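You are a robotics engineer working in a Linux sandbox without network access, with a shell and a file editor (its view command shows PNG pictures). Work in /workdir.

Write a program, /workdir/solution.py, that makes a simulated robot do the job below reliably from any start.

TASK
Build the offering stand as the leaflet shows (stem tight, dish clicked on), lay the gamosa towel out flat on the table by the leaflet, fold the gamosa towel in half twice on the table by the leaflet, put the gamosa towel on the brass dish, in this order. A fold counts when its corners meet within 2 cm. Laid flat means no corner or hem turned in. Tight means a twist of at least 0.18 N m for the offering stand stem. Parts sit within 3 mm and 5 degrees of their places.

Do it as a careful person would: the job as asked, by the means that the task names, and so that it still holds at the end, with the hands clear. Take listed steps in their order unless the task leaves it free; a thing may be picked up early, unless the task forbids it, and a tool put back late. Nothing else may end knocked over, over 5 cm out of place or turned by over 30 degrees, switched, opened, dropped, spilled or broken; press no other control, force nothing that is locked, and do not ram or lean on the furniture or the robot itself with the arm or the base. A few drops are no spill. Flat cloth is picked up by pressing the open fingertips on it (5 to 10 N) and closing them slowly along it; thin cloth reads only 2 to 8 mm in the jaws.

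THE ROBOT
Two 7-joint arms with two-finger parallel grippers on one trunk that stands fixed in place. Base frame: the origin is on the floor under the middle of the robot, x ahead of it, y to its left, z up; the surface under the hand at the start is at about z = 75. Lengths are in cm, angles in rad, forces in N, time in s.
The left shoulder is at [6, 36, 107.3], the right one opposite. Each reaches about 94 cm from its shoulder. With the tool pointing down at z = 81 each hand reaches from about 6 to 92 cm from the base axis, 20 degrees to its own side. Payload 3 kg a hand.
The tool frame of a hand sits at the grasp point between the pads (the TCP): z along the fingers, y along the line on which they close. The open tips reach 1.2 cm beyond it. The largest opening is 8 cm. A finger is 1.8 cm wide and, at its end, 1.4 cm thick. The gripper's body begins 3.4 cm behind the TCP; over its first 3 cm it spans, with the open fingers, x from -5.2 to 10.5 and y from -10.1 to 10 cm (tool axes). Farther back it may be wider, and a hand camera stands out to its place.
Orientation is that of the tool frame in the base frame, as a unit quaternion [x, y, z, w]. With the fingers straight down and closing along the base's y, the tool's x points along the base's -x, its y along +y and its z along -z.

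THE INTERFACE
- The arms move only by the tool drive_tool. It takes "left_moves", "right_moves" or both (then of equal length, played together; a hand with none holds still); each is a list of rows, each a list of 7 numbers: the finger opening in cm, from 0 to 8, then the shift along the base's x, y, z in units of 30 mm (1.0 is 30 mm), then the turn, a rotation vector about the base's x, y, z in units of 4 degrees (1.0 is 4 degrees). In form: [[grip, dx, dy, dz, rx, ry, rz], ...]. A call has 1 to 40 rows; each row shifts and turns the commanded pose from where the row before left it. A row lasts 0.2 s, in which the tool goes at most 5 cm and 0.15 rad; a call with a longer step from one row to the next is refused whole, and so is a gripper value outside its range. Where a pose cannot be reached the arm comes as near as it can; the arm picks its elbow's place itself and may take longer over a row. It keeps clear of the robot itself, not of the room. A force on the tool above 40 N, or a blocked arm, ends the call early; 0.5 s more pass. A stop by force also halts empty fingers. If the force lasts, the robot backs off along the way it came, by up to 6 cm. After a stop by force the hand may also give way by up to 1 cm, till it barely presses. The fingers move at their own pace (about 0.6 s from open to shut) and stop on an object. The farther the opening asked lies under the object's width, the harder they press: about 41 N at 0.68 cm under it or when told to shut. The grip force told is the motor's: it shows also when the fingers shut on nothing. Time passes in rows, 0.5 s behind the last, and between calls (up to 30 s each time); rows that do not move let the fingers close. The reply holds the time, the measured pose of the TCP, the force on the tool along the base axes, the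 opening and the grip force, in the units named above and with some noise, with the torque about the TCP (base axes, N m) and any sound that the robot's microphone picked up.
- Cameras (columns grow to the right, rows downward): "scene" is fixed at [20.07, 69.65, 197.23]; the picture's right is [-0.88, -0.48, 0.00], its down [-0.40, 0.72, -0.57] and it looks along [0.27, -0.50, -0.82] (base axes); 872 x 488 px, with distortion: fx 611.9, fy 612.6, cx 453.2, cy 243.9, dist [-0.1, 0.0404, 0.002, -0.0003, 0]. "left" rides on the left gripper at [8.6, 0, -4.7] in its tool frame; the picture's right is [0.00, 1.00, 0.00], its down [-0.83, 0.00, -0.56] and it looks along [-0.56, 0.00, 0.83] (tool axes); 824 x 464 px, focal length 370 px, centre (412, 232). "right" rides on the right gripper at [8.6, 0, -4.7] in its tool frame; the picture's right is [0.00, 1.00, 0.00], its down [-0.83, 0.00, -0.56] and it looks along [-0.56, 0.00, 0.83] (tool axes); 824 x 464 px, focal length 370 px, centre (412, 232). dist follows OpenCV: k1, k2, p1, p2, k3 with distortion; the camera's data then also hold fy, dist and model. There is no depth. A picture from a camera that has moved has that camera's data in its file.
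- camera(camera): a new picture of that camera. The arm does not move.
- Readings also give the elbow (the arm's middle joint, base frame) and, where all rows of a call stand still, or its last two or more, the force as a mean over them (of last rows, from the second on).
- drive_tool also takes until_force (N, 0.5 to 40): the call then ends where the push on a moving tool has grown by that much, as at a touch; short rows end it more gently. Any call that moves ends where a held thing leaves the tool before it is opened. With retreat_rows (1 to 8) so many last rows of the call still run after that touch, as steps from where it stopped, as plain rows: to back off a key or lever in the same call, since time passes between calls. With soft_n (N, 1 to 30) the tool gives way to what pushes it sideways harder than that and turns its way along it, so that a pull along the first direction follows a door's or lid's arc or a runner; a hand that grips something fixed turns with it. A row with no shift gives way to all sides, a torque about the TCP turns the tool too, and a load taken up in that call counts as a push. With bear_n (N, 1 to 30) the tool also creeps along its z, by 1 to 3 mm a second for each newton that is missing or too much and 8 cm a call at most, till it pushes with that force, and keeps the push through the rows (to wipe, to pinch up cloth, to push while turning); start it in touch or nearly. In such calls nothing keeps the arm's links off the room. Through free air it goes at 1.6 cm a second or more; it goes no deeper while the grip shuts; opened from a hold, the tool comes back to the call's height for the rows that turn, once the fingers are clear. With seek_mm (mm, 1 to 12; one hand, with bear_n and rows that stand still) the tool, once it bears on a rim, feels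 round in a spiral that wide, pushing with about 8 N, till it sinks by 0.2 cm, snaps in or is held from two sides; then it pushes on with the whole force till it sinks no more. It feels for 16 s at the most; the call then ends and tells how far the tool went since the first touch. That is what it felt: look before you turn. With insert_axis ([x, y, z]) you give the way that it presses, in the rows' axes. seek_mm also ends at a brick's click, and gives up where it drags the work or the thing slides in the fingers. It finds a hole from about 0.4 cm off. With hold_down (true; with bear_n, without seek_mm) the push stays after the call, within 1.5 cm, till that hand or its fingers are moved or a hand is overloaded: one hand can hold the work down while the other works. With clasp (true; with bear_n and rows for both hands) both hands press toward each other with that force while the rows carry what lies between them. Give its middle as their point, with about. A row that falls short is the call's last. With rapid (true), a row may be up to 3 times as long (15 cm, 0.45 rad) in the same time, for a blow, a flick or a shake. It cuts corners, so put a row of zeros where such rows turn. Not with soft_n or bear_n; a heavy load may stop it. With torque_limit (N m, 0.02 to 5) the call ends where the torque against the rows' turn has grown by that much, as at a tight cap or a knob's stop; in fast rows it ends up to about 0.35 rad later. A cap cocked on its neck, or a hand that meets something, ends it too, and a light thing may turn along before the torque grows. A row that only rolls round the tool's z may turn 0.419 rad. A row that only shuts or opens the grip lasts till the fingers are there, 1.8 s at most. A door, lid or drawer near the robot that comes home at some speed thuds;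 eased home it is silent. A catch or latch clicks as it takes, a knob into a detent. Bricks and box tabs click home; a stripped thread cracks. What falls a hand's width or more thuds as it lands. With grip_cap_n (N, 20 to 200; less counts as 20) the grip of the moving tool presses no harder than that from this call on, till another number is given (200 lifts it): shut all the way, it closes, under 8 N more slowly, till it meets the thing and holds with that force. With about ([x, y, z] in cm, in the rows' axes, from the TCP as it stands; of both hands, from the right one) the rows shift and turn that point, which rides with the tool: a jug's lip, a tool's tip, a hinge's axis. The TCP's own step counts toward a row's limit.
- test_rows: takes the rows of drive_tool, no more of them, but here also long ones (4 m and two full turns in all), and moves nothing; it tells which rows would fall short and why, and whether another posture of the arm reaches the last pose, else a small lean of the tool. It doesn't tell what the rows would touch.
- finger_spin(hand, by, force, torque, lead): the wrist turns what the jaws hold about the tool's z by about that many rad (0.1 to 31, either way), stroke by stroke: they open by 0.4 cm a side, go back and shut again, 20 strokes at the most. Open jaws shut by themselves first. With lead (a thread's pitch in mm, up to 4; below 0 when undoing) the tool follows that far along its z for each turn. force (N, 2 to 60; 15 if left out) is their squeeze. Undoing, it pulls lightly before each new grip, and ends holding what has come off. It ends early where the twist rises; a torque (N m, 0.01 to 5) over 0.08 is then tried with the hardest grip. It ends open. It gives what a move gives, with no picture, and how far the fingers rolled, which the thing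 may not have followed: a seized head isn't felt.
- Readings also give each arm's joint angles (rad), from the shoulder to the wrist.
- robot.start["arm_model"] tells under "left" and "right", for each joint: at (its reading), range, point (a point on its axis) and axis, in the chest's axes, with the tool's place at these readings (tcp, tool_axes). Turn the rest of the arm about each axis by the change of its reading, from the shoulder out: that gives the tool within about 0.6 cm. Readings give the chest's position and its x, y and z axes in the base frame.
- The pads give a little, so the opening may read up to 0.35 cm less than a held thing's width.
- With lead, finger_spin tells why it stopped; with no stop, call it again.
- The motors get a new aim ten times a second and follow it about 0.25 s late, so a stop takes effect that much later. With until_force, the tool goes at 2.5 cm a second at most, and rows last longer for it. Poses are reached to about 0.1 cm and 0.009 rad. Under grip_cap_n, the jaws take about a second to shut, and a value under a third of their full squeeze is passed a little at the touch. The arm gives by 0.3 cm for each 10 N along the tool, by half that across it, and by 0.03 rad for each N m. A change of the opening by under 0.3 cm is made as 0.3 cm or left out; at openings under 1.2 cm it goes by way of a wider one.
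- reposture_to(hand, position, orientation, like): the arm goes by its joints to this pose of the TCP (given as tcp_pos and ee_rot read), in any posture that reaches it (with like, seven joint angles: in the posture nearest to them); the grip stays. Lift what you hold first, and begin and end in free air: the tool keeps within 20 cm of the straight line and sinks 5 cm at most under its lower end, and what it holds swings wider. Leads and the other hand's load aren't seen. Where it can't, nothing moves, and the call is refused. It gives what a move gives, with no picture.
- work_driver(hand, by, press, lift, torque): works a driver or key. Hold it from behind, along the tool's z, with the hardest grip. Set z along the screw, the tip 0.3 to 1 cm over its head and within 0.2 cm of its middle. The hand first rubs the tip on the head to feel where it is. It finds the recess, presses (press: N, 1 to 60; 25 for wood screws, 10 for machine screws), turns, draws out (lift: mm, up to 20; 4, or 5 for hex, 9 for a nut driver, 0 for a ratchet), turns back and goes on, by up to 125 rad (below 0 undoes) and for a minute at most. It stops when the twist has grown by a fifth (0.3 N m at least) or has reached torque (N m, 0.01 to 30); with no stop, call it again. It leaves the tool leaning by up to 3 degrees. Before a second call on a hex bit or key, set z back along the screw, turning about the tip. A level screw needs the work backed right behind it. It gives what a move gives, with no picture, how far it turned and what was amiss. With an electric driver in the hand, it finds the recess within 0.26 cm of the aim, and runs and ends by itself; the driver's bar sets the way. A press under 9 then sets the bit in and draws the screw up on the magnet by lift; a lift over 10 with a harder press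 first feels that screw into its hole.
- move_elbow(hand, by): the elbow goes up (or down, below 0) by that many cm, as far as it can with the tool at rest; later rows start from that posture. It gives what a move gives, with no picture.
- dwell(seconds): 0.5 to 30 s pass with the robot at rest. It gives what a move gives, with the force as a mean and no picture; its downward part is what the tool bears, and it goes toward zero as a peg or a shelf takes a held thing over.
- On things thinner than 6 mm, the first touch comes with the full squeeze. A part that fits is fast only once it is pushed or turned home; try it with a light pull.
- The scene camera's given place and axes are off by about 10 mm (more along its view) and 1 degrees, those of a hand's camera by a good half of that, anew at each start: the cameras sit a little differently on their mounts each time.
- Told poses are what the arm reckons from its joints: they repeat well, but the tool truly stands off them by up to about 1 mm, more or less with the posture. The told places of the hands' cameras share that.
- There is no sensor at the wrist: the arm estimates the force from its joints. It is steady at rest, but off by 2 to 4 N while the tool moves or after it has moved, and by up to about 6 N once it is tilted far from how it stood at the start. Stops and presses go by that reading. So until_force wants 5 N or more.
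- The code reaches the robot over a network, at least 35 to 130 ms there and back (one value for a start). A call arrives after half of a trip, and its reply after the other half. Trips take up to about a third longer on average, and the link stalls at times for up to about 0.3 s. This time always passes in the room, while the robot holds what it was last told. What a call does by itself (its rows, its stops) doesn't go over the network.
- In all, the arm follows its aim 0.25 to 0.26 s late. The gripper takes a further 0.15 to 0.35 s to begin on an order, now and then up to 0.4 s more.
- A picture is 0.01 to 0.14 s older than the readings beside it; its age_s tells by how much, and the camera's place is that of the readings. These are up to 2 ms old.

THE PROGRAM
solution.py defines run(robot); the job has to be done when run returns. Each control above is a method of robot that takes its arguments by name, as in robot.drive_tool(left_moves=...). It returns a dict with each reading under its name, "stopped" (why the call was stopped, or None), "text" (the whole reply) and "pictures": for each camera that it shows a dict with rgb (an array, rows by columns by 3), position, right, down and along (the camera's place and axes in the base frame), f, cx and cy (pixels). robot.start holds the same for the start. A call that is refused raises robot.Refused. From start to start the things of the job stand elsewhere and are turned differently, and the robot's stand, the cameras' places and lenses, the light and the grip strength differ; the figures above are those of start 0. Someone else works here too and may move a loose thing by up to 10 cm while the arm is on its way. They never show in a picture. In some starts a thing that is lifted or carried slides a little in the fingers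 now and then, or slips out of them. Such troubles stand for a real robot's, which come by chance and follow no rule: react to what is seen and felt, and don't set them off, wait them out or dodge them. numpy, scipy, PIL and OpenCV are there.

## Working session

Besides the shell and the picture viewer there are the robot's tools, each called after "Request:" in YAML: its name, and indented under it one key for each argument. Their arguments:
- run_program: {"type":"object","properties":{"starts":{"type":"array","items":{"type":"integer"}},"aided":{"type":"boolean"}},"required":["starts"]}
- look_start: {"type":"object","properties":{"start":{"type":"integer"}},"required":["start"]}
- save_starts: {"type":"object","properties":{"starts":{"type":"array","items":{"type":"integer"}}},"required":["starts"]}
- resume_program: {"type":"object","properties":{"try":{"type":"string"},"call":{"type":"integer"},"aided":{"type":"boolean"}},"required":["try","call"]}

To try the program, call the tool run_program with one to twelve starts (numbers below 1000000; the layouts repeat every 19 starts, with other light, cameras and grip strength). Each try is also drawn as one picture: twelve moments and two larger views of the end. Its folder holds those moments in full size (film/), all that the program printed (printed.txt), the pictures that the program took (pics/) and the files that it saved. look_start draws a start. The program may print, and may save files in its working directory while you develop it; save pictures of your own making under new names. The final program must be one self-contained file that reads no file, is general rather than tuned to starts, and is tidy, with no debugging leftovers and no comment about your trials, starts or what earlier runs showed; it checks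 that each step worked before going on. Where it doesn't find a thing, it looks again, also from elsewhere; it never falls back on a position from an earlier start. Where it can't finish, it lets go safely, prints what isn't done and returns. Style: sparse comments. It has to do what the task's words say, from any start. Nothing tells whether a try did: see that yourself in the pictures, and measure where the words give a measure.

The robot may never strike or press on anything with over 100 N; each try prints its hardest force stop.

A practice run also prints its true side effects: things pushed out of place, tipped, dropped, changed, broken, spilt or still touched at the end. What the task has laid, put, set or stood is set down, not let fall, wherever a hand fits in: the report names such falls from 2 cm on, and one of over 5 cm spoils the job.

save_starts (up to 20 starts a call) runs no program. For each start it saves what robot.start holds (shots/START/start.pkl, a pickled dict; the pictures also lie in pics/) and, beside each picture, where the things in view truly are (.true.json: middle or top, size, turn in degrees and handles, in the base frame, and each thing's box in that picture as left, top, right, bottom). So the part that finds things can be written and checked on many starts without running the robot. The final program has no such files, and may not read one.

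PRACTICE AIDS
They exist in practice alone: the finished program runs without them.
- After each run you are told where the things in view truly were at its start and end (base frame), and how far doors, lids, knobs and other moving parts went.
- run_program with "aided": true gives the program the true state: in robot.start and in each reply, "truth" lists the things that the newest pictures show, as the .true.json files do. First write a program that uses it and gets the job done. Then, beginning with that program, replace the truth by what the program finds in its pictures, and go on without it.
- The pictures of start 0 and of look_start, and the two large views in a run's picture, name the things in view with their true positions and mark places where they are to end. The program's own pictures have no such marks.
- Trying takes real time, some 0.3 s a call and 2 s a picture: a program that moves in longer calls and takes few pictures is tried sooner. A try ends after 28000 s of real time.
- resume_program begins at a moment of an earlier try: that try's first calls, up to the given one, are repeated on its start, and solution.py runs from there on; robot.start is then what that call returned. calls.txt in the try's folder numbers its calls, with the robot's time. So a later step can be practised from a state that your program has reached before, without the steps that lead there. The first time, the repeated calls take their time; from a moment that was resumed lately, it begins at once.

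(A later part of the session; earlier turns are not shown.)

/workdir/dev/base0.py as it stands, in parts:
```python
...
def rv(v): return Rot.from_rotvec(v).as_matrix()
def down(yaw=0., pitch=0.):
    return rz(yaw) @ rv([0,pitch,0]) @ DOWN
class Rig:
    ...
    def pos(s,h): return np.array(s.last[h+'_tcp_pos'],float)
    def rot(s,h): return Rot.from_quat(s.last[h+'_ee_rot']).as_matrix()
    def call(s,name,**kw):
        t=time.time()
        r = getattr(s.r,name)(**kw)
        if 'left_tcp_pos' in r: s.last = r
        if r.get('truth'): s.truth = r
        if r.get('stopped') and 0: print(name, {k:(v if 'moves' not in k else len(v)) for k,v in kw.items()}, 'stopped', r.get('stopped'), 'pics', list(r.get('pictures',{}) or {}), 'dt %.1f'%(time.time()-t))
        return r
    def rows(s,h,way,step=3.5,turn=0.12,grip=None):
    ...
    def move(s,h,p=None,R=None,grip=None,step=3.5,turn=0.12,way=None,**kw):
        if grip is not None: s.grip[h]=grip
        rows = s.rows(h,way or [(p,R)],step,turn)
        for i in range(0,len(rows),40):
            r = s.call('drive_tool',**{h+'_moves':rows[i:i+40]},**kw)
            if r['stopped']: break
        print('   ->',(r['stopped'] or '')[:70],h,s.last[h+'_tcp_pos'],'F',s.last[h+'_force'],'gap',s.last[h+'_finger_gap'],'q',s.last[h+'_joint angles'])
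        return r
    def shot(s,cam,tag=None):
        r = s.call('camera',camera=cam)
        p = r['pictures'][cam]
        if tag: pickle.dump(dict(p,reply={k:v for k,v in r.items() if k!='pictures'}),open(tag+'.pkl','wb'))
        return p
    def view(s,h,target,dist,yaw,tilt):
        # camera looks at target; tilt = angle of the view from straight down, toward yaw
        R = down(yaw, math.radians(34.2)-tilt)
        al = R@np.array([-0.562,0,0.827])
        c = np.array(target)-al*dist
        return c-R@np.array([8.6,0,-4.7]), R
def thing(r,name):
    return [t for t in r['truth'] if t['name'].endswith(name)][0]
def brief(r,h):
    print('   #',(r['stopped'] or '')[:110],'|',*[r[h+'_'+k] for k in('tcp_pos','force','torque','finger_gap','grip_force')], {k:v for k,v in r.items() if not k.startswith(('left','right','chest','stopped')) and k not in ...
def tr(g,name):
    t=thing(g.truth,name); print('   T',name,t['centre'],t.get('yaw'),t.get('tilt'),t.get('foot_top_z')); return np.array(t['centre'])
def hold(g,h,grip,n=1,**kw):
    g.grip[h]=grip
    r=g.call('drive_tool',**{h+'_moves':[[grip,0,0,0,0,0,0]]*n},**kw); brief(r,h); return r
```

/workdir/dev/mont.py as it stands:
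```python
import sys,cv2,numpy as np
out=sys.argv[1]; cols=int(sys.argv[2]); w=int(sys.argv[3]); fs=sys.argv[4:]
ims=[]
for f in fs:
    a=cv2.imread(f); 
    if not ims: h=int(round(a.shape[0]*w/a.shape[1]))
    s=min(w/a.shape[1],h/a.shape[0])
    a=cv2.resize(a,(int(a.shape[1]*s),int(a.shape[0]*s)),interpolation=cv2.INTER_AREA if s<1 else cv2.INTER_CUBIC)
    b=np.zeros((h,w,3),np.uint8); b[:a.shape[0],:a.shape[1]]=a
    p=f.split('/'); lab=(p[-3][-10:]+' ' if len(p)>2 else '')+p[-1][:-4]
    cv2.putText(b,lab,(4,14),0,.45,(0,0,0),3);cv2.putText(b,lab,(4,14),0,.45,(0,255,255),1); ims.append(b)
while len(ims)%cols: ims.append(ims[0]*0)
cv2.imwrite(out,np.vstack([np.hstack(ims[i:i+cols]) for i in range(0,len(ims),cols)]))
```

View /workdir/tmp/a.png

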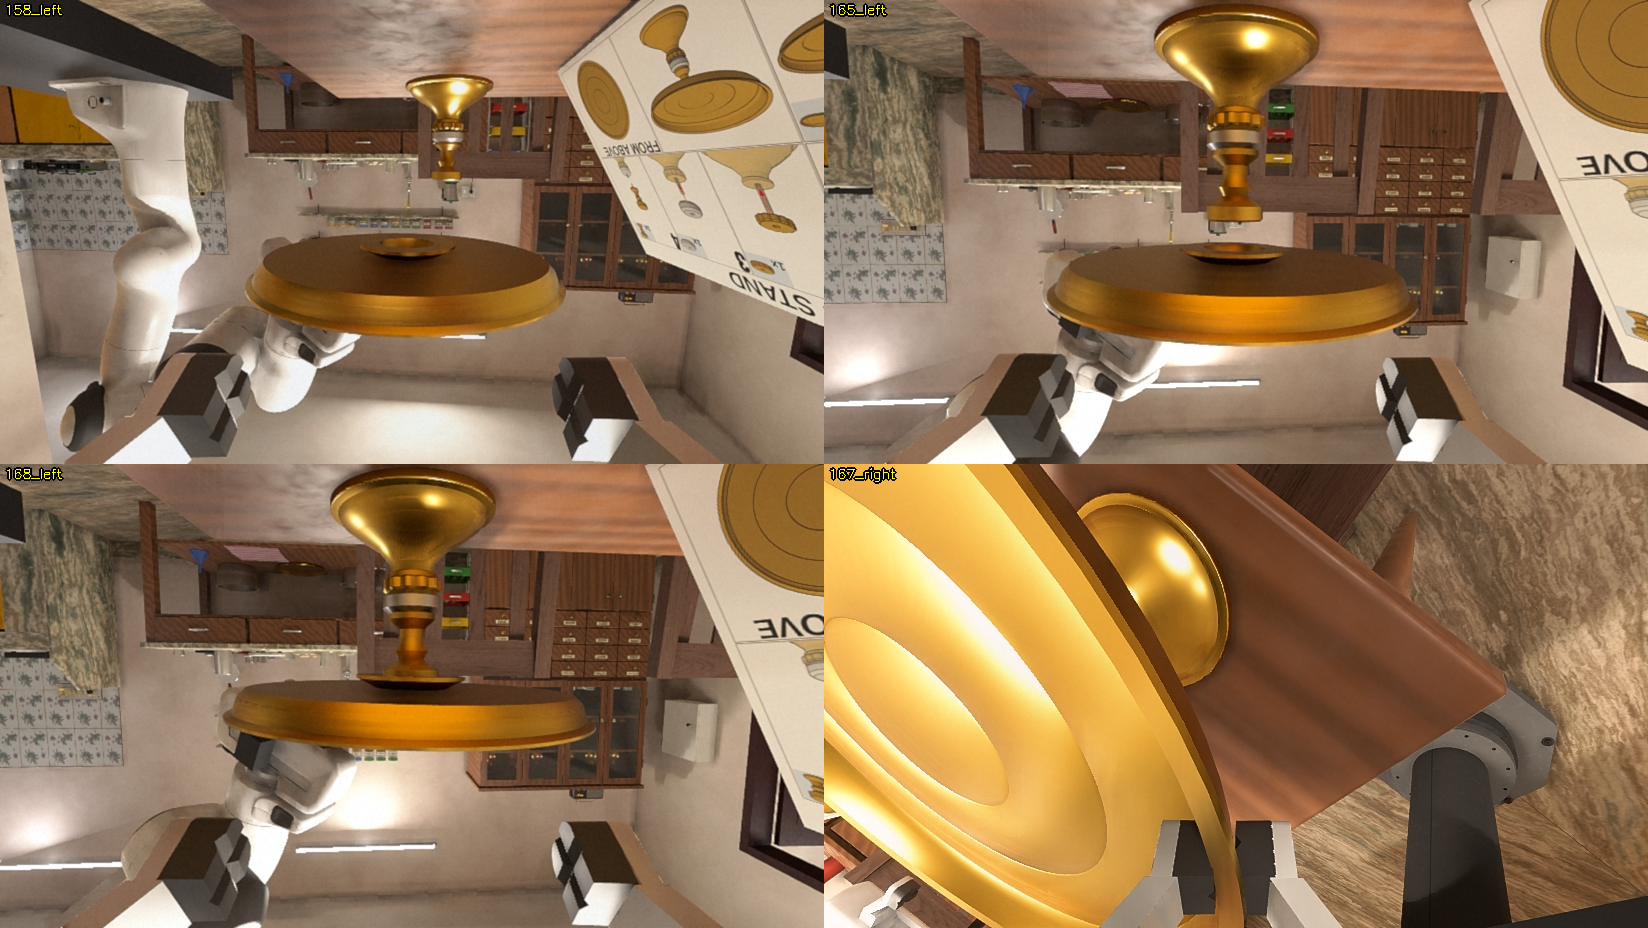

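```bash
cd /workdir; tail -4 runs/011_start2/calls.txt; cd dev; cat > e8.py <<'EOF'
def run(robot):
    g = Rig(robot); g.truth=robot.start
    rad=math.radians; h='right'
    R=g.rot(h)
    g.move('left',[55,32,105],down(rad(-30)))
    hold(g,h,3); g.shot(h); tr(g,'dish')
    g.move(h,g.pos(h)-R[:,2]*8,R); g.shot(h); d=tr(g,'dish')
    R=down(rad(0))
    g.move(h,[d[0],d[1],102],R,grip=0); g.shot(h); g.move(h,[d[0],d[1],95],R)
    r=g.move(h,[d[0],d[1],91],R,step=0.2,until_force=6); brief(r,h); g.shot(h); d=tr(g,'dish')
    for f in (5,10,15,20,25,30):
        r=hold(g,h,0,5,bear_n=f); g.shot(h); tr(g,'dish')
    g.move(h,[d[0],d[1],104],R,grip=8); g.shot(h); tr(g,'dish'); tr(g,'stem')
    g.move(h,[45,-25,112],R)
    g.move('left',*g.view('left',[60,15,75],45,0,rad(10))); g.shot('left')
EOF
cat base0.py e8.py > ../solution.py
```

```text
132 184.9 s camera
133 189.6 s drive_tool
134 189.6 s camera
135 189.7 s camera
```

Request:
resume_program:
  try: "011_start2"
  call: 133
  aided: true

```text
start 2: the program ran to its end; ended at 220 s after 27 calls; force stops 0; side effects: none; picture: runs/012_start2/film.png
truly, at the start (base frame, cm): offering stand foot middle [65.0, -30.5, 80.3], turned -90.0 degrees; petal ring middle [48.4, -17.5, 75.6], turned 8.0 degrees; silver collar middle [50.0, -28.1, 76.0], turned 5.0 degrees; offering stand stem middle [49.0, -37.4, 77.4], turned -170.0 degrees; brass dish middle [64.0, -4.0, 76.7], turned -90.0 degrees; gamosa towel middle [57.5, 26.8, 76.9], its own corners [[51.3, 30.7, 76.1], [51.1, 17.8, 78.3], [60.0, 12.0, 76.1], [63.4, 31.8, 75.1]], 28% lying open; table by the leaflet top [64.5, 0.0, 75.0], turned -90.0 degrees; brass dish top [64.0, -4.0, 76.5], turned -90.0 degrees; offering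 stand leaflet middle [90.0, 0.0, 88.3], turned -90.0 degrees
truly, at the end (base frame, cm): offering stand foot middle [65.3, -31.2, 80.3], turned -93.0 degrees; petal ring middle [65.3, -31.3, 82.0], turned -1.0 degrees; silver collar middle [65.3, -31.2, 83.6], turned 1.0 degrees; brass dish middle [65.3, -31.2, 91.8], turned -87.0 degrees; gamosa towel middle [57.5, 26.8, 76.9], its own corners [[51.3, 30.7, 76.1], [51.1, 17.8, 78.3], [60.0, 12.0, 76.2], [63.4, 31.8, 75.1]], 28% lying open; table by the leaflet top [64.5, 0.0, 75.0], turned -90.0 degrees; brass dish top [65.3, -31.2, 91.5], turned -87.0 degrees; offering stand leaflet middle [90.0, 0.0, 88.3], turned -90.0 degrees
   ->  left [55.05, 32.1, 104.96] F [-1.6, 1.4, -0.6] gap 7.99 q [0.056, -0.141, 0.024, 2.29, 0.0, 0.995, -0.445]
   #  | [52.56, -39.92, 92.88] [2.1, 0.9, 0.2] [-0.2, 0.25, 0.02] 3.0 0.1 {'clock': 194.5}
   T dish [65.2, -31.2, 91.9] -87.0 0 [90.1, 93.6]
   ->  right [49.87, -41.58, 100.28] F [2.1, -0.7, -0.3] gap 3.0 q [-0.463, -0.335, 0.311, 2.681, 0.693, 0.581, -2.812]
   T dish [65.2, -31.2, 91.9] -87.0 0 [90.1, 93.6]
   ->  right [65.17, -31.1, 102.1] F [1.6, 0.8, 0.3] gap 0.0 q [-0.721, 0.276, 0.86, 1.957, -0.25, 1.018, 0.255]
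   ->  right [65.27, -31.19, 95.02] F [1.2, 0.8, 1.0] gap 0.0 q [-0.656, 0.389, 0.782, 2.014, -0.356, 0.88, 0.319]
   -> stopped in row 13 (right hand): the force on the tool changed by as mu right [65.2, -31.25, 92.96] F [1.7, 1.0, 1.2] gap 0.0 q [-0.639, 0.417, 0.756, 2.033, -0.386, 0.829, 0.339]
   # stopped in row 13 (right hand): the force on the tool changed by as much as was asked; the commanded pose now  | [65.2, -31.25, 92.96] [1.7, 1.0, 1.2] [-0.2, 0.11, 0.13] 0.0 32.4 {'clock': 204.4}
   T dish [65.3, -31.2, 91.9] -87.0 0 [90.1, 93.6]
   #  | [65.21, -31.25, 92.95] [1.1, 1.0, 5.1] [-0.2, 0.16, 0.13] 0.0 32.6 {'clock': 206.1}
   T dish [65.3, -31.2, 91.9] -87.0 0 [90.1, 93.6]
   #  | [65.23, -31.25, 92.95] [-0.4, 0.4, 10.0] [-0.19, 0.24, 0.13] 0.0 32.0 {'clock': 207.7}
   T dish [65.3, -31.2, 91.9] -87.0 0 [90.1, 93.6]
   #  | [65.25, -31.26, 92.94] [-2.1, 0.0, 13.9] [-0.19, 0.27, 0.14] 0.0 32.1 {'clock': 209.4}
   T dish [65.3, -31.2, 91.8] -87.0 0 [90.1, 93.6]
   #  | [65.27, -31.27, 92.94] [-3.8, -0.6, 20.2] [-0.19, 0.36, 0.14] 0.0 32.1 {'clock': 211.1}
   T dish [65.3, -31.2, 91.8] -87.0 0 [90.1, 93.6]
   #  | [65.21, -31.29, 92.85] [-5.4, -0.8, 25.1] [-0.19, 0.39, 0.1] 0.0 32.5 {'clock': 212.7, 'heard': 'snap'}
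   T dish [65.3, -31.2, 91.7] -87.0 0 [90.0, 93.5]
   #  | [65.22, -31.29, 92.84] [-7.0, -1.0, 29.3] [-0.2, 0.42, 0.11] 0.0 32.1 {'clock': 214.3}
   T dish [65.3, -31.2, 91.7] -87.0 0 [90.0, 93.5]
   ->  right [65.27, -31.17, 102.63] F [1.6, 1.9, 0.1] gap 7.96 q [-0.684, 0.26, 0.815, 1.946, -0.209, 1.026, 0.223]
   T dish [65.3, -31.2, 91.8] -87.0 0 [90.0, 93.5]
   T stem [65.3, -31.2, 87.9] -147.0 0 [84.6, 91.2]
   ->  right [44.99, -25.0, 112.06] F [1.3, 1.2, 1.0] gap 7.96 q [-0.538, -0.637, 0.688, 2.405, 0.403, 1.272, -0.077]
   ->  left [58.05, 14.94, 111.48] F [-2.5, 0.6, 0.9] gap 7.99 q [0.195, 0.288, 0.161, 1.538, 0.096, 1.717, 0.354]
```

```bash
cd /workdir
tail -3 runs/012_start2/calls.txt; cd dev; cat >> base0.py <<'EOF'
def move2(g,L=None,R=None,step=3.0,turn=0.12,**kw):
    # L,R: lists of (p,Rot) of equal length
    cur={h:(g.pos(h),g.rot(h)) for h in ('left','right')}; rows={'left':[],'right':[]}
    for a,b in zip(L,R):
        d={}
        for h,(q,Q) in (('left',a),('right',b)):
            p,P=cur[h]; q=p if q is None else np.array(q,float); Q=P if Q is None else Q
            d[h]=(q-p,Rot.from_matrix(Q@P.T).as_rotvec()); cur[h]=(q,Q)
        n=max(1,*[math.ceil(max(np.linalg.norm(v)/step,np.linalg.norm(w)/turn)) for v,w in d.values()])
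        for h,(v,w) in d.items(): rows[h]+=[[float(x) for x in (g.grip[h],*(v/n/3),*(np.degrees(w)/n/4))]]*n
    for i in range(0,len(rows['left']),40):
        r=g.call('drive_tool',left_moves=rows['left'][i:i+40],right_moves=rows['right'][i:i+40],**kw)
        if r['stopped']: break
    print('   =>',(r['stopped'] or '')[:70],*[r[h+'_'+k] for h in('left','right') for k in('tcp_pos','force','finger_gap')])
    return r
def tw(g,cam='scene'):
    g.shot(cam); t=thing(g.truth,'towel'); print('   W',t['own_corners'],t['lies_open'],'top',t['top_z']); return np.array(t['own_corners'])
def pinch(g,h,p,R,gap=3,z0=81,f=7):
    g.move(h,[p[0],p[1],max(z0+4,g.pos(h)[2])],R,grip=gap); g.move(h,[p[0],p[1],z0],R)
    g.move(h,[p[0],p[1],75],R,step=0.5,until_force=6)
    r=g.call('drive_tool',**{h+'_moves':[[0,0,0,0,0,0,0]]*6},bear_n=f); g.grip[h]=0; brief(r,h)
EOF
cat > e9.py <<'EOF'
def run(robot):
    g = Rig(robot); g.truth=robot.start
    rad=math.radians
    r=g.call('reposture_to',hand='right',position=[50,-10,105],orientation=[0,1,0,0],like=[0.4,0,0.1,2,0,1.1,0.4])
    g.move('left',[45,40,115],down(0))
    k=tw(g); A=k[2]
    pinch(g,'right',A+[0.2,2,0],down(rad(90)),gap=2.5)
    g.move('right',[56,16,128],None,step=2.5); k=tw(g)
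    g.move('right',[52,26,128],None,step=2)
    g.call('dwell',seconds=1); k=tw(g)
    g.move('right',way=[([52,22,121],None),([54,-2,97],None)],step=2); k=tw(g)
    g.move('left',*g.view('left',[53,20,75],30,rad(-60),rad(15))); k=tw(g,'left')
EOF
cat base0.py e9.py > ../solution.py
```

```text
158 217.8 s drive_tool
159 219.8 s drive_tool
160 219.9 s camera
```

Request:
resume_program:
  try: "012_start2"
  call: 159
  aided: true

```text
start 2: the program ran to its end; ended at 246 s after 16 calls; force stops 0; side effects: xo towel is still touched; picture: runs/013_start2/film.png
truly, at the start (base frame, cm): offering stand foot middle [65.0, -30.5, 80.3], turned -90.0 degrees; petal ring middle [48.4, -17.5, 75.6], turned 8.0 degrees; silver collar middle [50.0, -28.1, 76.0], turned 5.0 degrees; offering stand stem middle [49.0, -37.4, 77.4], turned -170.0 degrees; brass dish middle [64.0, -4.0, 76.7], turned -90.0 degrees; gamosa towel middle [57.5, 26.8, 76.9], its own corners [[51.3, 30.7, 76.1], [51.1, 17.8, 78.3], [60.0, 12.0, 76.1], [63.4, 31.8, 75.1]], 28% lying open; table by the leaflet top [64.5, 0.0, 75.0], turned -90.0 degrees; brass dish top [64.0, -4.0, 76.5], turned -90.0 degrees; offering stand leaflet middle [90.0, 0.0, 88.3], turned -90.0 degrees
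truly, at the end (base frame, cm): brass dish middle [65.3, -31.2, 91.8], turned -87.0 degrees; gamosa towel middle [55.8, 19.8, 98.4], its own corners [[54.7, 25.4, 76.0], [55.2, 13.3, 98.9], [55.7, 15.3, 118.2], [55.8, 13.7, 83.3]], 12% lying open
   ->  left [44.97, 40.03, 114.98] F [-2.2, -0.7, 0.4] gap 7.99 q [-0.009, -0.531, -0.08, 2.389, -0.038, 1.281, -0.075]
   W [[51.3, 30.7, 76.1], [51.1, 17.8, 78.3], [60.0, 12.0, 76.2], [63.4, 31.8, 75.1]] 0.28 top 81.8
   ->  right [60.18, 14.03, 105.05] F [2.3, 1.3, -0.4] gap 2.52 q [0.579, 0.667, 0.251, 1.169, -0.157, 1.326, -0.752]
   ->  right [60.23, 14.03, 80.89] F [1.1, 1.0, 0.6] gap 2.52 q [0.588, 0.937, 0.213, 1.335, -0.218, 0.892, -0.714]
   -> stopped in row 11 (right hand): the force on the tool changed by as mu right [60.29, 14.13, 76.41] F [1.6, 0.1, 1.1] gap 2.52 q [0.597, 1.028, 0.202, 1.293, -0.232, 0.841, -0.717]
   #  | [60.29, 14.15, 76.39] [0.7, -0.8, 6.7] [-0.15, 0.18, 0.05] 0.15 41.8 {'clock': 235.7}
   ->  right [56.39, 15.67, 120.66] F [1.0, 1.0, 1.0] gap 0.15 q [0.726, 0.846, 0.255, 0.435, -0.201, 1.869, -0.74]
   W [[59.2, 26.1, 76.3], [55.0, 13.2, 98.6], [56.5, 14.5, 118.1], [55.3, 15.0, 82.9]] 0.11 top 120.5
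   ->  right [56.3, 15.78, 120.75] F [1.6, 0.4, 0.9] gap 0.15 q [0.733, 0.857, 0.248, 0.414, -0.197, 1.878, -0.738]
   W [[54.8, 25.2, 76.1], [56.3, 12.6, 98.9], [56.3, 14.6, 118.3], [57.8, 12.7, 83.4]] 0.12 top 120.6
   ->  right [55.71, 16.41, 120.72] F [1.0, -0.2, 0.1] gap 0.15 q [0.74, 0.843, 0.25, 0.438, -0.195, 1.866, -0.724]
   W [[54.9, 25.8, 76.1], [54.5, 13.9, 98.8], [55.7, 15.3, 118.3], [54.3, 15.4, 83.2]] 0.12 top 120.6
   ->  left [49.18, 29.21, 104.53] F [-1.6, -0.1, -0.7] gap 7.99 q [0.569, -0.223, -0.353, 2.344, -0.201, 1.183, -0.271]
   W [[54.6, 25.4, 76.0], [55.2, 13.3, 98.9], [55.7, 15.3, 118.2], [55.9, 13.6, 83.3]] 0.12 top 120.6
```

```bash
cd /workdir; cat > dev/last.sh <<'EOF'
#!/bin/bash
# last.sh N cols width [pattern] : montage of the last N pictures of the newest run
d=$(ls -d /workdir/runs/*/ | sort | tail -1); cd $d/pics
python3 /workdir/dev/mont.py /workdir/tmp/a.png $2 $3 $(ls *${4}.png | grep -v ^000 | sort -n | tail -$1)
EOF
chmod +x dev/last.sh; dev/last.sh 4 2 700
```

```text
(no output)
```

View /workdir/tmp/a.png

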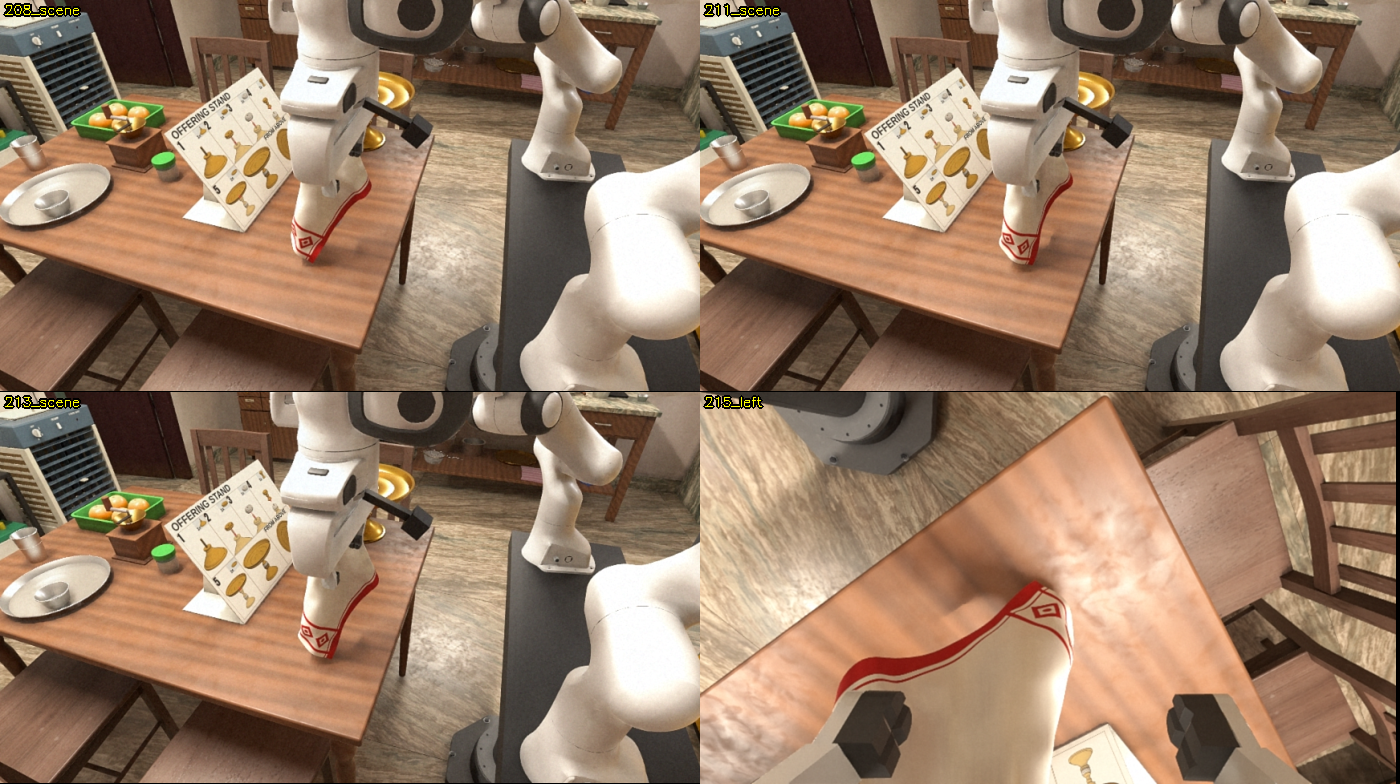

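```bash
cd /workdir; tail -16 runs/013_start2/calls.txt | tr '\n' ';'; cd dev; cat > e10.py <<'EOF'
def run(robot):
    g = Rig(robot); g.truth=robot.start
    def ex(r): print({k:v for k,v in r.items() if not k.startswith(('left_','right_','chest')) and k not in('text','truth','pictures')})
    rows=g.rows('right',[([56,16,128],None)],2.5)
    r=g.call('test_rows',right_moves=rows); print(r['text']); ex(r)
    r=g.move('right',[56,16,128],None,step=2.5); ex(r)
    r=g.move('right',[52,26,128],None,step=2.5); ex(r)
    r=g.move('right',g.pos('right')+[0,0,-8],None,step=2.5); ex(r)
    r=g.move('right',g.pos('right')+[0,0,-8],None,step=2.5); ex(r)
    for i in range(4): g.move('right',g.pos('right')+[0.1,0,0],None)
    for i in range(3): hold(g,'right',0)
    r=g.call('test_rows',right_moves=g.rows('right',[([50,10,100],None)],2.5)); print(r['text']); ex(r)
EOF
cat base0.py e10.py > ../solution.py
```

```text
160 222.1 s reposture_to;161 224.5 s drive_tool;162 224.6 s camera;163 228.1 s drive_tool;164 230.2 s drive_tool;165 233.1 s drive_tool;166 235.7 s drive_tool;167 240.0 s drive_tool;168 240.1 s camera;169 240.9 s drive_tool;170 242.5 s dwell;171 242.5 s camera;172 243.3 s drive_tool;173 243.4 s camera;174 246.1 s drive_tool;175 246.2 s camera;
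```

Request:
resume_program:
  try: "013_start2"
  call: 166
  aided: true

```text
start 2: the program ran to its end; ended at 249 s after 13 calls; force stops 0; side effects: xo towel is still touched; picture: runs/014_start2/film.png
truly, at the start (base frame, cm): offering stand foot middle [65.0, -30.5, 80.3], turned -90.0 degrees; petal ring middle [48.4, -17.5, 75.6], turned 8.0 degrees; silver collar middle [50.0, -28.1, 76.0], turned 5.0 degrees; offering stand stem middle [49.0, -37.4, 77.4], turned -170.0 degrees; brass dish middle [64.0, -4.0, 76.7], turned -90.0 degrees; gamosa towel middle [57.5, 26.8, 76.9], its own corners [[51.3, 30.7, 76.1], [51.1, 17.8, 78.3], [60.0, 12.0, 76.1], [63.4, 31.8, 75.1]], 28% lying open; table by the leaflet top [64.5, 0.0, 75.0], turned -90.0 degrees; brass dish top [64.0, -4.0, 76.5], turned -90.0 degrees; offering stand leaflet middle [90.0, 0.0, 88.3], turned -90.0 degrees
truly, at the end (base frame, cm): offering stand foot middle [65.3, -31.2, 80.3], turned -93.0 degrees; petal ring middle [65.3, -31.3, 82.0], turned -1.0 degrees; silver collar middle [65.3, -31.2, 83.6], turned 1.0 degrees; offering stand stem middle [65.3, -31.2, 87.9], turned -148.0 degrees; brass dish middle [65.3, -31.2, 91.8], turned -87.0 degrees; gamosa towel middle [56.2, 20.2, 84.8], its own corners [[50.3, 19.6, 75.1], [56.9, 12.2, 83.1], [56.7, 14.8, 102.0], [59.0, 17.1, 75.1]], 13% lying open; table by the leaflet top [64.5, 0.0, 75.0], turned -90.0 degrees; offering stand leaflet middle [90.0, 0.0, 88.3], turned -90.0 degrees
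right hand would fall short: row 19, 20, 21 (row 19: the arm is stretched; short by 2.1 cm and 0.0 rad; no clear posture reaches the last pose from here; it does with the tool turned by [0.524, 0.0, 0.0] rad about the base axes)
{'stopped': None, 'right hand would fall short': 'row 19, 20, 21 (row 19: the arm is stretched; short by 2.1 cm and 0.0 rad; no clear posture reaches the last pose from here; it does with the tool turned by [0.524, 0.0, 0.0] rad about the base axes)'}
   ->  right [56.42, 15.64, 120.71] F [0.9, 0.9, 0.3] gap 0.15 q [0.737, 0.857, 0.223, 0.41, -0.176, 1.878, -0.745]
{'stopped': None, 'clock': 240.1, 'right hand out of reach, approached as far as the arm can': 'row 19 (row 19: the arm is stretched; short by 2.1 cm and 0.0 rad)', "right joints allow a turn about the tool's z of": [2.793, -2.967]}
   ->  right [56.3, 15.78, 120.76] F [1.8, 1.0, 1.1] gap 0.15 q [0.735, 0.841, 0.223, 0.44, -0.173, 1.866, -0.74]
{'stopped': None, 'clock': 241.1, 'right hand out of reach, approached as far as the arm can': 'row 1 (row 1: the arm is stretched; short by 2.0 cm and 0.0 rad)', "right joints allow a turn about the tool's z of": [2.793, -2.967]}
   ->  right [56.3, 15.81, 112.77] F [0.3, 1.2, 1.0] gap 0.15 q [0.642, 0.595, 0.248, 1.087, -0.14, 1.471, -0.714]
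{'stopped': None, 'clock': 242.6, "right joints allow a turn about the tool's z of": [2.967, -3.142]}
   ->  right [56.31, 15.75, 104.79] F [0.0, 0.9, 1.8] gap 0.15 q [0.621, 0.593, 0.248, 1.295, -0.143, 1.267, -0.703]
{'stopped': None, 'clock': 243.9, "right joints allow a turn about the tool's z of": [2.967, -3.142]}
   ->  right [56.38, 15.81, 104.7] F [1.0, 0.9, 0.7] gap 0.15 q [0.623, 0.597, 0.248, 1.29, -0.145, 1.269, -0.705]
   ->  right [56.49, 15.82, 104.71] F [0.8, 0.2, 0.5] gap 0.15 q [0.623, 0.6, 0.248, 1.285, -0.145, 1.271, -0.705]
   ->  right [56.64, 15.73, 104.71] F [1.0, 0.0, 0.5] gap 0.15 q [0.621, 0.602, 0.248, 1.283, -0.145, 1.271, -0.707]
   ->  right [56.73, 15.77, 104.69] F [1.3, -0.1, 0.4] gap 0.15 q [0.621, 0.606, 0.246, 1.276, -0.145, 1.274, -0.709]
   #  | [56.73, 15.78, 104.69] [1.4, -0.1, 0.2] [-0.13, 0.18, 0.0] 0.15 41.8 {'clock': 247.8}
   #  | [56.73, 15.78, 104.69] [1.3, 0.2, 0.2] [-0.16, 0.17, 0.02] 0.15 42.7 {'clock': 248.6}
   #  | [56.73, 15.78, 104.69] [1.3, 0.1, 0.2] [-0.15, 0.18, 0.02] 0.15 42.1 {'clock': 249.4}
every row is in reach
{'stopped': None, 'every row is in reach': ''}
```

```bash
cd /workdir; cd dev; cat >> base0.py <<'EOF'
SH={'left':np.array([6,36,107.3]),'right':np.array([6,-36,107.3])}
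def span(h,p,R):
    v=np.array(p)-20.7*R[:,2]-SH[h]; a=v@R[:,2]
    return math.hypot(a,np.linalg.norm(v-a*R[:,2])-8.8)
def lean(h,p,R,lim=68):
    d=np.array(p)-SH[h]; ax=np.cross(d,[0,0,1]); ax/=np.linalg.norm(ax)
    for t in range(0,75,3):
        Q=rv(ax*math.radians(t))@R
        if span(h,p,Q)<lim: break
    return np.array(p,float),Q
EOF
sed -i "s/print('   ->',(r\['stopped'\] or '')\[:70\],h,.*/(r['stopped'] or 'out of reach' in r['text']) and print('   ->',(r['stopped'] or 'OUT OF REACH')[:70],h,s.last[h+'_tcp_pos'],'gap',s.last[h+'_finger_gap'])/" base0.py
sed -i "s/print('   =>',(r\['stopped'\] or '')\[:70\]/print('   =>',(r['stopped'] or '')[:70],'OOR'*('out of reach' in r['text'])/" base0.py
cat > e9.py <<'EOF'
def run(robot):
    g = Rig(robot); g.truth=robot.start
    rad=math.radians; h='left'
    r=g.call('reposture_to',hand='right',position=[40,-20,110],orientation=[0,1,0,0],like=[0.4,0,0.1,2,0,1.1,0.4])
    k=tw(g); A=k[2]
    pinch(g,h,A+[0.2,2,0],down(rad(-90)),gap=2.5)
    g.move(h,*lean(h,[56,16,128],down(rad(-90))),step=2.5)
    for yaw in (-90,0,-180,45):
        R=down(rad(yaw))
        g.move(h,*lean(h,[55,5,128],R),step=2)
        g.call('dwell',seconds=1); k=tw(g)
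        g.move(h,way=[lean(h,[55,9,122],R),lean(h,[55,40,93],R)],step=2)
        g.move('right',*g.view('right',[55,12,75],32,rad(50),rad(20))); k=tw(g,'right')
        g.move('right',[40,-20,110],down(0))
        g.move(h,*lean(h,[55,15,128],R),step=2)
EOF
cat base0.py e9.py > ../solution.py
```

```text
(no output)
```

Request:
resume_program:
  try: "012_start2"
  call: 159
  aided: true

```text
start 2: the program ran to its end; ended at 316 s after 39 calls; force stops 0; side effects: xo towel is still touched; picture: runs/015_start2/film.png
truly, at the start (base frame, cm): offering stand foot middle [65.0, -30.5, 80.3], turned -90.0 degrees; petal ring middle [48.4, -17.5, 75.6], turned 8.0 degrees; silver collar middle [50.0, -28.1, 76.0], turned 5.0 degrees; offering stand stem middle [49.0, -37.4, 77.4], turned -170.0 degrees; brass dish middle [64.0, -4.0, 76.7], turned -90.0 degrees; gamosa towel middle [57.5, 26.8, 76.9], its own corners [[51.3, 30.7, 76.1], [51.1, 17.8, 78.3], [60.0, 12.0, 76.1], [63.4, 31.8, 75.1]], 28% lying open; table by the leaflet top [64.5, 0.0, 75.0], turned -90.0 degrees; brass dish top [64.0, -4.0, 76.5], turned -90.0 degrees; offering stand leaflet middle [90.0, 0.0, 88.3], turned -90.0 degrees
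truly, at the end (base frame, cm): offering stand foot middle [65.3, -31.2, 80.3], turned -93.0 degrees; petal ring middle [65.3, -31.3, 82.0], turned -1.0 degrees; silver collar middle [65.3, -31.2, 83.6], turned 1.0 degrees; offering stand stem middle [65.3, -31.2, 87.9], turned -148.0 degrees; brass dish middle [65.3, -31.2, 91.8], turned -87.0 degrees; gamosa towel middle [54.6, 4.4, 105.3], its own corners [[55.2, 5.5, 82.9], [60.2, 8.1, 105.8], [54.9, 8.8, 125.2], [54.3, 10.6, 90.4]], 9% lying open; table by the leaflet top [64.5, 0.0, 75.0], turned -90.0 degrees; brass dish top [65.3, -31.2, 91.5], turned -87.0 degrees
   W [[51.3, 30.7, 76.1], [51.1, 17.8, 78.3], [60.0, 12.0, 76.2], [63.4, 31.8, 75.1]] 0.28 top 81.8
   -> stopped in row 12 (left hand): the force on the tool changed by as muc left [60.25, 14.03, 76.39] gap 2.48
   #  | [60.28, 14.0, 76.37] [-0.9, 0.3, 7.6] [0.22, -0.09, -0.11] 0.15 37.3 {'clock': 233.6}
   W [[52.2, 12.5, 83.2], [55.9, 2.0, 106.2], [55.3, 3.9, 125.3], [55.5, 2.8, 90.6]] 0.11 top 128.0
   W [[52.6, 19.2, 75.8], [50.9, 32.8, 75.9], [55.2, 39.2, 90.0], [59.2, 20.7, 75.6]] 0.21 top 93.0
   W [[52.1, 4.8, 83.1], [56.7, 3.7, 105.8], [55.9, 5.2, 125.1], [56.3, 5.9, 90.4]] 0.09 top 127.9
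   W [[50.6, 10.5, 75.1], [54.7, 33.9, 75.1], [55.9, 40.4, 90.1], [54.7, 22.9, 75.1]] 0.3 top 92.8
   W [[60.4, 6.9, 83.0], [52.7, 2.6, 105.9], [53.9, 4.7, 125.3], [53.1, 4.4, 90.5]] 0.1 top 127.8
   W [[59.8, 14.0, 75.1], [53.7, 29.3, 77.4], [54.0, 39.9, 90.1], [55.6, 12.9, 75.1]] 0.27 top 92.7
   -> OUT OF REACH left [55.03, 7.56, 128.0] gap 0.15
   W [[55.2, 4.6, 83.0], [60.2, 7.1, 105.6], [54.9, 8.7, 125.2], [55.4, 10.9, 90.5]] 0.09 top 127.7
   -> OUT OF REACH left [55.0, 7.52, 127.77] gap 0.15
   -> OUT OF REACH right [48.71, 0.14, 101.92] gap 7.96
   W [[57.7, 6.6, 82.9], [60.1, 10.5, 106.2], [54.9, 9.1, 125.3], [60.4, 12.6, 90.7]] 0.09 top 127.5
   -> OUT OF REACH left [55.05, 7.59, 127.79] gap 0.15
```

```bash
cd /workdir; dev/last.sh 4 2 700 right
```

```text
(no output)
```

View /workdir/tmp/a.png

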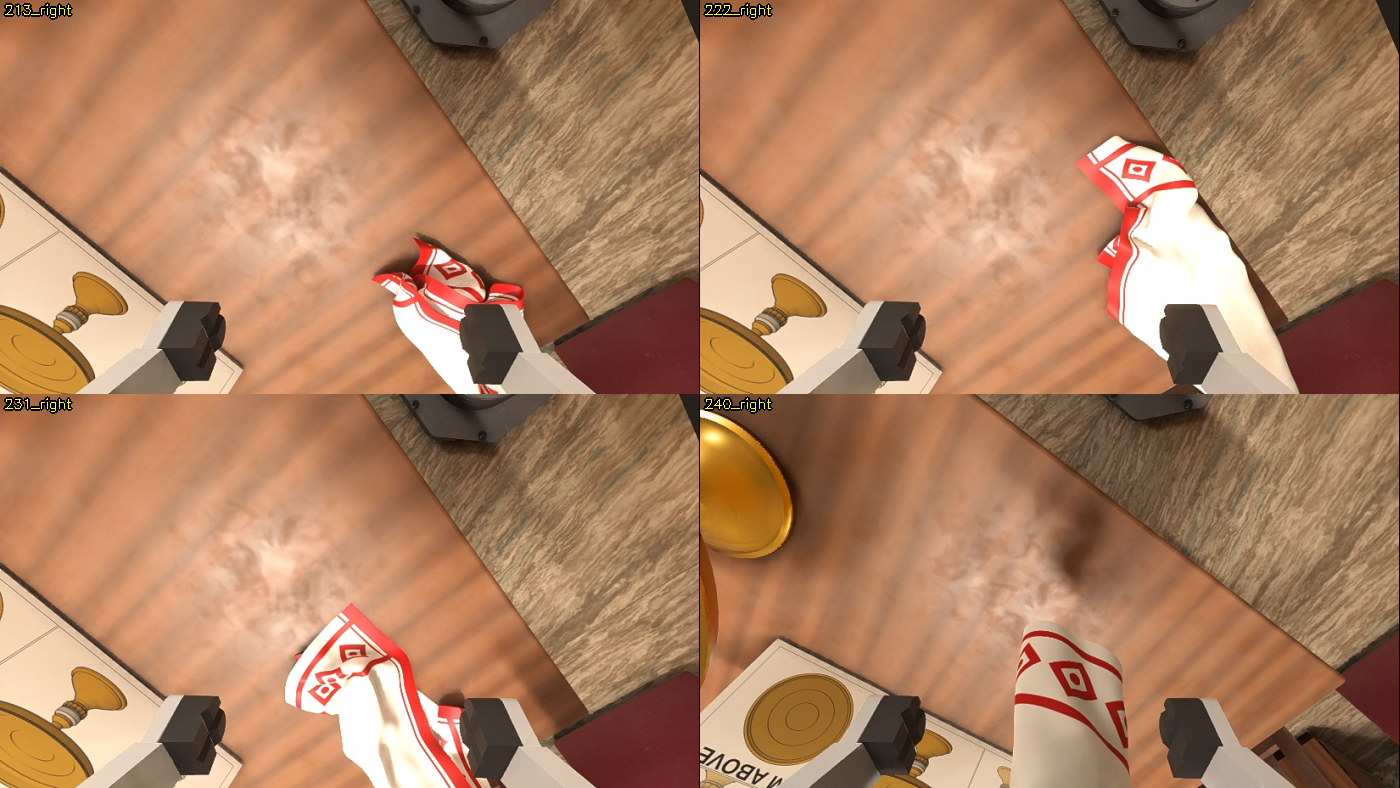

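```bash
cd /workdir; grep -n "" runs/015_start2/calls.txt | sed -n 160,170p | tr '\n' ';'; cd dev; cat > e9.py <<'EOF'
def run(robot):
    g = Rig(robot); g.truth=robot.start
    rad=math.radians; h='left'
    for yaw in (-90,-180,-135,0):
        R=down(rad(yaw))
        g.move(h,*lean(h,[56,-3,124],R),step=2.5)
        g.call('dwell',seconds=1); k=tw(g)
        g.move(h,way=[lean(h,[56,3,117],R),lean(h,[56,25,103],R),lean(h,[56,48,95],R)],step=2)
        g.move('right',*g.view('right',[55,17,75],32,rad(50),rad(25))); k=tw(g,'right')
        g.move('right',[40,-20,110],down(0))
        if yaw!=0: g.move(h,*lean(h,[55,20,124],R),step=2.5)
EOF
cat base0.py e9.py > ../solution.py
```

```text
160:160 222.0 s reposture_to;161:161 222.1 s camera;162:162 225.4 s drive_tool;163:163 227.8 s drive_tool;164:164 230.8 s drive_tool;165:165 233.6 s drive_tool;166:166 238.3 s drive_tool;167:167 240.1 s drive_tool;168:168 241.7 s dwell;169:169 241.8 s camera;170:170 247.6 s drive_tool;
```

Request:
resume_program:
  try: "015_start2"
  call: 166
  aided: true

```text
start 2: the program ran to its end; ended at 322 s after 31 calls; force stops 0; side effects: xo towel is still touched; picture: runs/016_start2/film.png
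truly, at the start (base frame, cm): offering stand foot middle [65.0, -30.5, 80.3], turned -90.0 degrees; petal ring middle [48.4, -17.5, 75.6], turned 8.0 degrees; silver collar middle [50.0, -28.1, 76.0], turned 5.0 degrees; offering stand stem middle [49.0, -37.4, 77.4], turned -170.0 degrees; brass dish middle [64.0, -4.0, 76.7], turned -90.0 degrees; gamosa towel middle [57.5, 26.8, 76.9], its own corners [[51.3, 30.7, 76.1], [51.1, 17.8, 78.3], [60.0, 12.0, 76.1], [63.4, 31.8, 75.1]], 28% lying open; table by the leaflet top [64.5, 0.0, 75.0], turned -90.0 degrees; brass dish top [64.0, -4.0, 76.5], turned -90.0 degrees; offering stand leaflet middle [90.0, 0.0, 88.3], turned -90.0 degrees
truly, at the end (base frame, cm): offering stand foot middle [65.3, -31.2, 80.3], turned -93.0 degrees; petal ring middle [65.3, -31.3, 82.0], turned -1.0 degrees; silver collar middle [65.3, -31.2, 83.6], turned 1.0 degrees; offering stand stem middle [65.3, -31.2, 87.9], turned -148.0 degrees; brass dish middle [65.3, -31.2, 91.8], turned -87.0 degrees; gamosa towel middle [51.6, 34.2, 79.8], its own corners [[50.9, 12.5, 75.4], [59.2, 39.4, 75.1], [57.1, 48.4, 92.0], [54.5, 31.6, 75.1]], 29% lying open; table by the leaflet top [64.5, 0.0, 75.0], turned -90.0 degrees; brass dish top [65.3, -31.2, 91.5], turned -87.0 degrees
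   W [[53.8, 7.5, 79.5], [56.9, -4.9, 102.0], [56.3, -4.1, 121.3], [56.7, -2.4, 86.3]] 0.12 top 124.0
   W [[52.3, 21.2, 75.1], [52.1, 41.8, 76.2], [56.1, 47.3, 91.9], [50.7, 25.5, 75.4]] 0.34 top 95.0
   W [[63.1, -2.2, 78.8], [57.8, -2.4, 101.2], [55.0, -2.9, 121.3], [53.2, 0.2, 86.7]] 0.1 top 123.9
   W [[63.6, 13.6, 76.0], [57.1, 47.1, 72.7], [55.1, 48.4, 92.1], [52.2, 20.7, 75.1]] 0.4 top 94.9
   W [[60.5, 3.1, 78.7], [53.5, -4.2, 101.8], [55.3, -3.5, 121.1], [55.1, -3.2, 86.1]] 0.09 top 123.8
   W [[59.9, 15.1, 76.1], [60.0, 46.8, 73.1], [55.0, 47.6, 92.3], [61.6, 19.8, 78.4]] 0.24 top 95.1
   W [[54.3, -3.4, 78.6], [58.4, -7.5, 102.1], [57.1, -3.1, 121.3], [56.9, -1.0, 86.1]] 0.09 top 123.8
   W [[50.9, 12.5, 75.4], [59.2, 39.4, 75.1], [57.0, 48.4, 92.0], [54.5, 31.6, 75.1]] 0.29 top 94.8
```

```bash
cd /workdir; dev/last.sh 4 2 700 right
```

```text
(no output)
```

View /workdir/tmp/a.png

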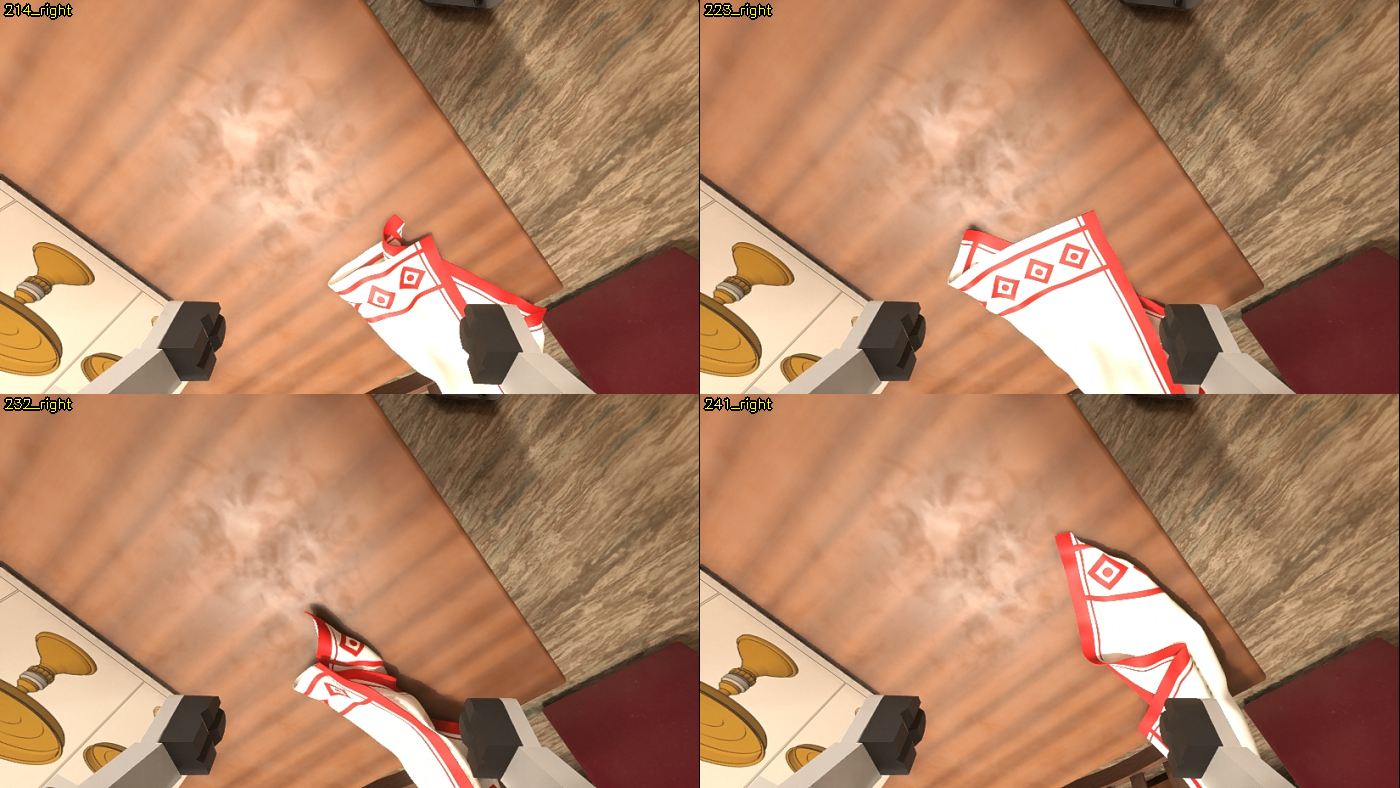

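```bash
cd /workdir; grep camera runs/016_start2/calls.txt | tail -8| tr '\n' ';'; cd dev; python3 - <<'EOF'
import json,numpy as np
c=json.load(open('/workdir/runs/016_start2/pics/223_right.json'))
def bp(u,v,z=75.1):
    d=np.array(c['along'])+np.array(c['right'])*(u-c['cx'])/c['f']+np.array(c['down'])*(v-c['cy'])/c['f']
    p=np.array(c['position']); return (p+d*(z-p[2])/d[2])[:2]
t=bp(459,250); a=bp(568,453)-t; b=bp(300,335)-t
print(t,a/np.linalg.norm(a),b/np.linalg.norm(b))
EOF
```

```text
169 242.3 s camera;172 252.2 s camera;177 263.9 s camera;180 273.7 s camera;185 284.7 s camera;188 294.6 s camera;193 307.5 s camera;196 318.1 s camera;[52.91571655 20.79864837] [0.21221854 0.97722223] [ 0.98933339 -0.14566897]
```

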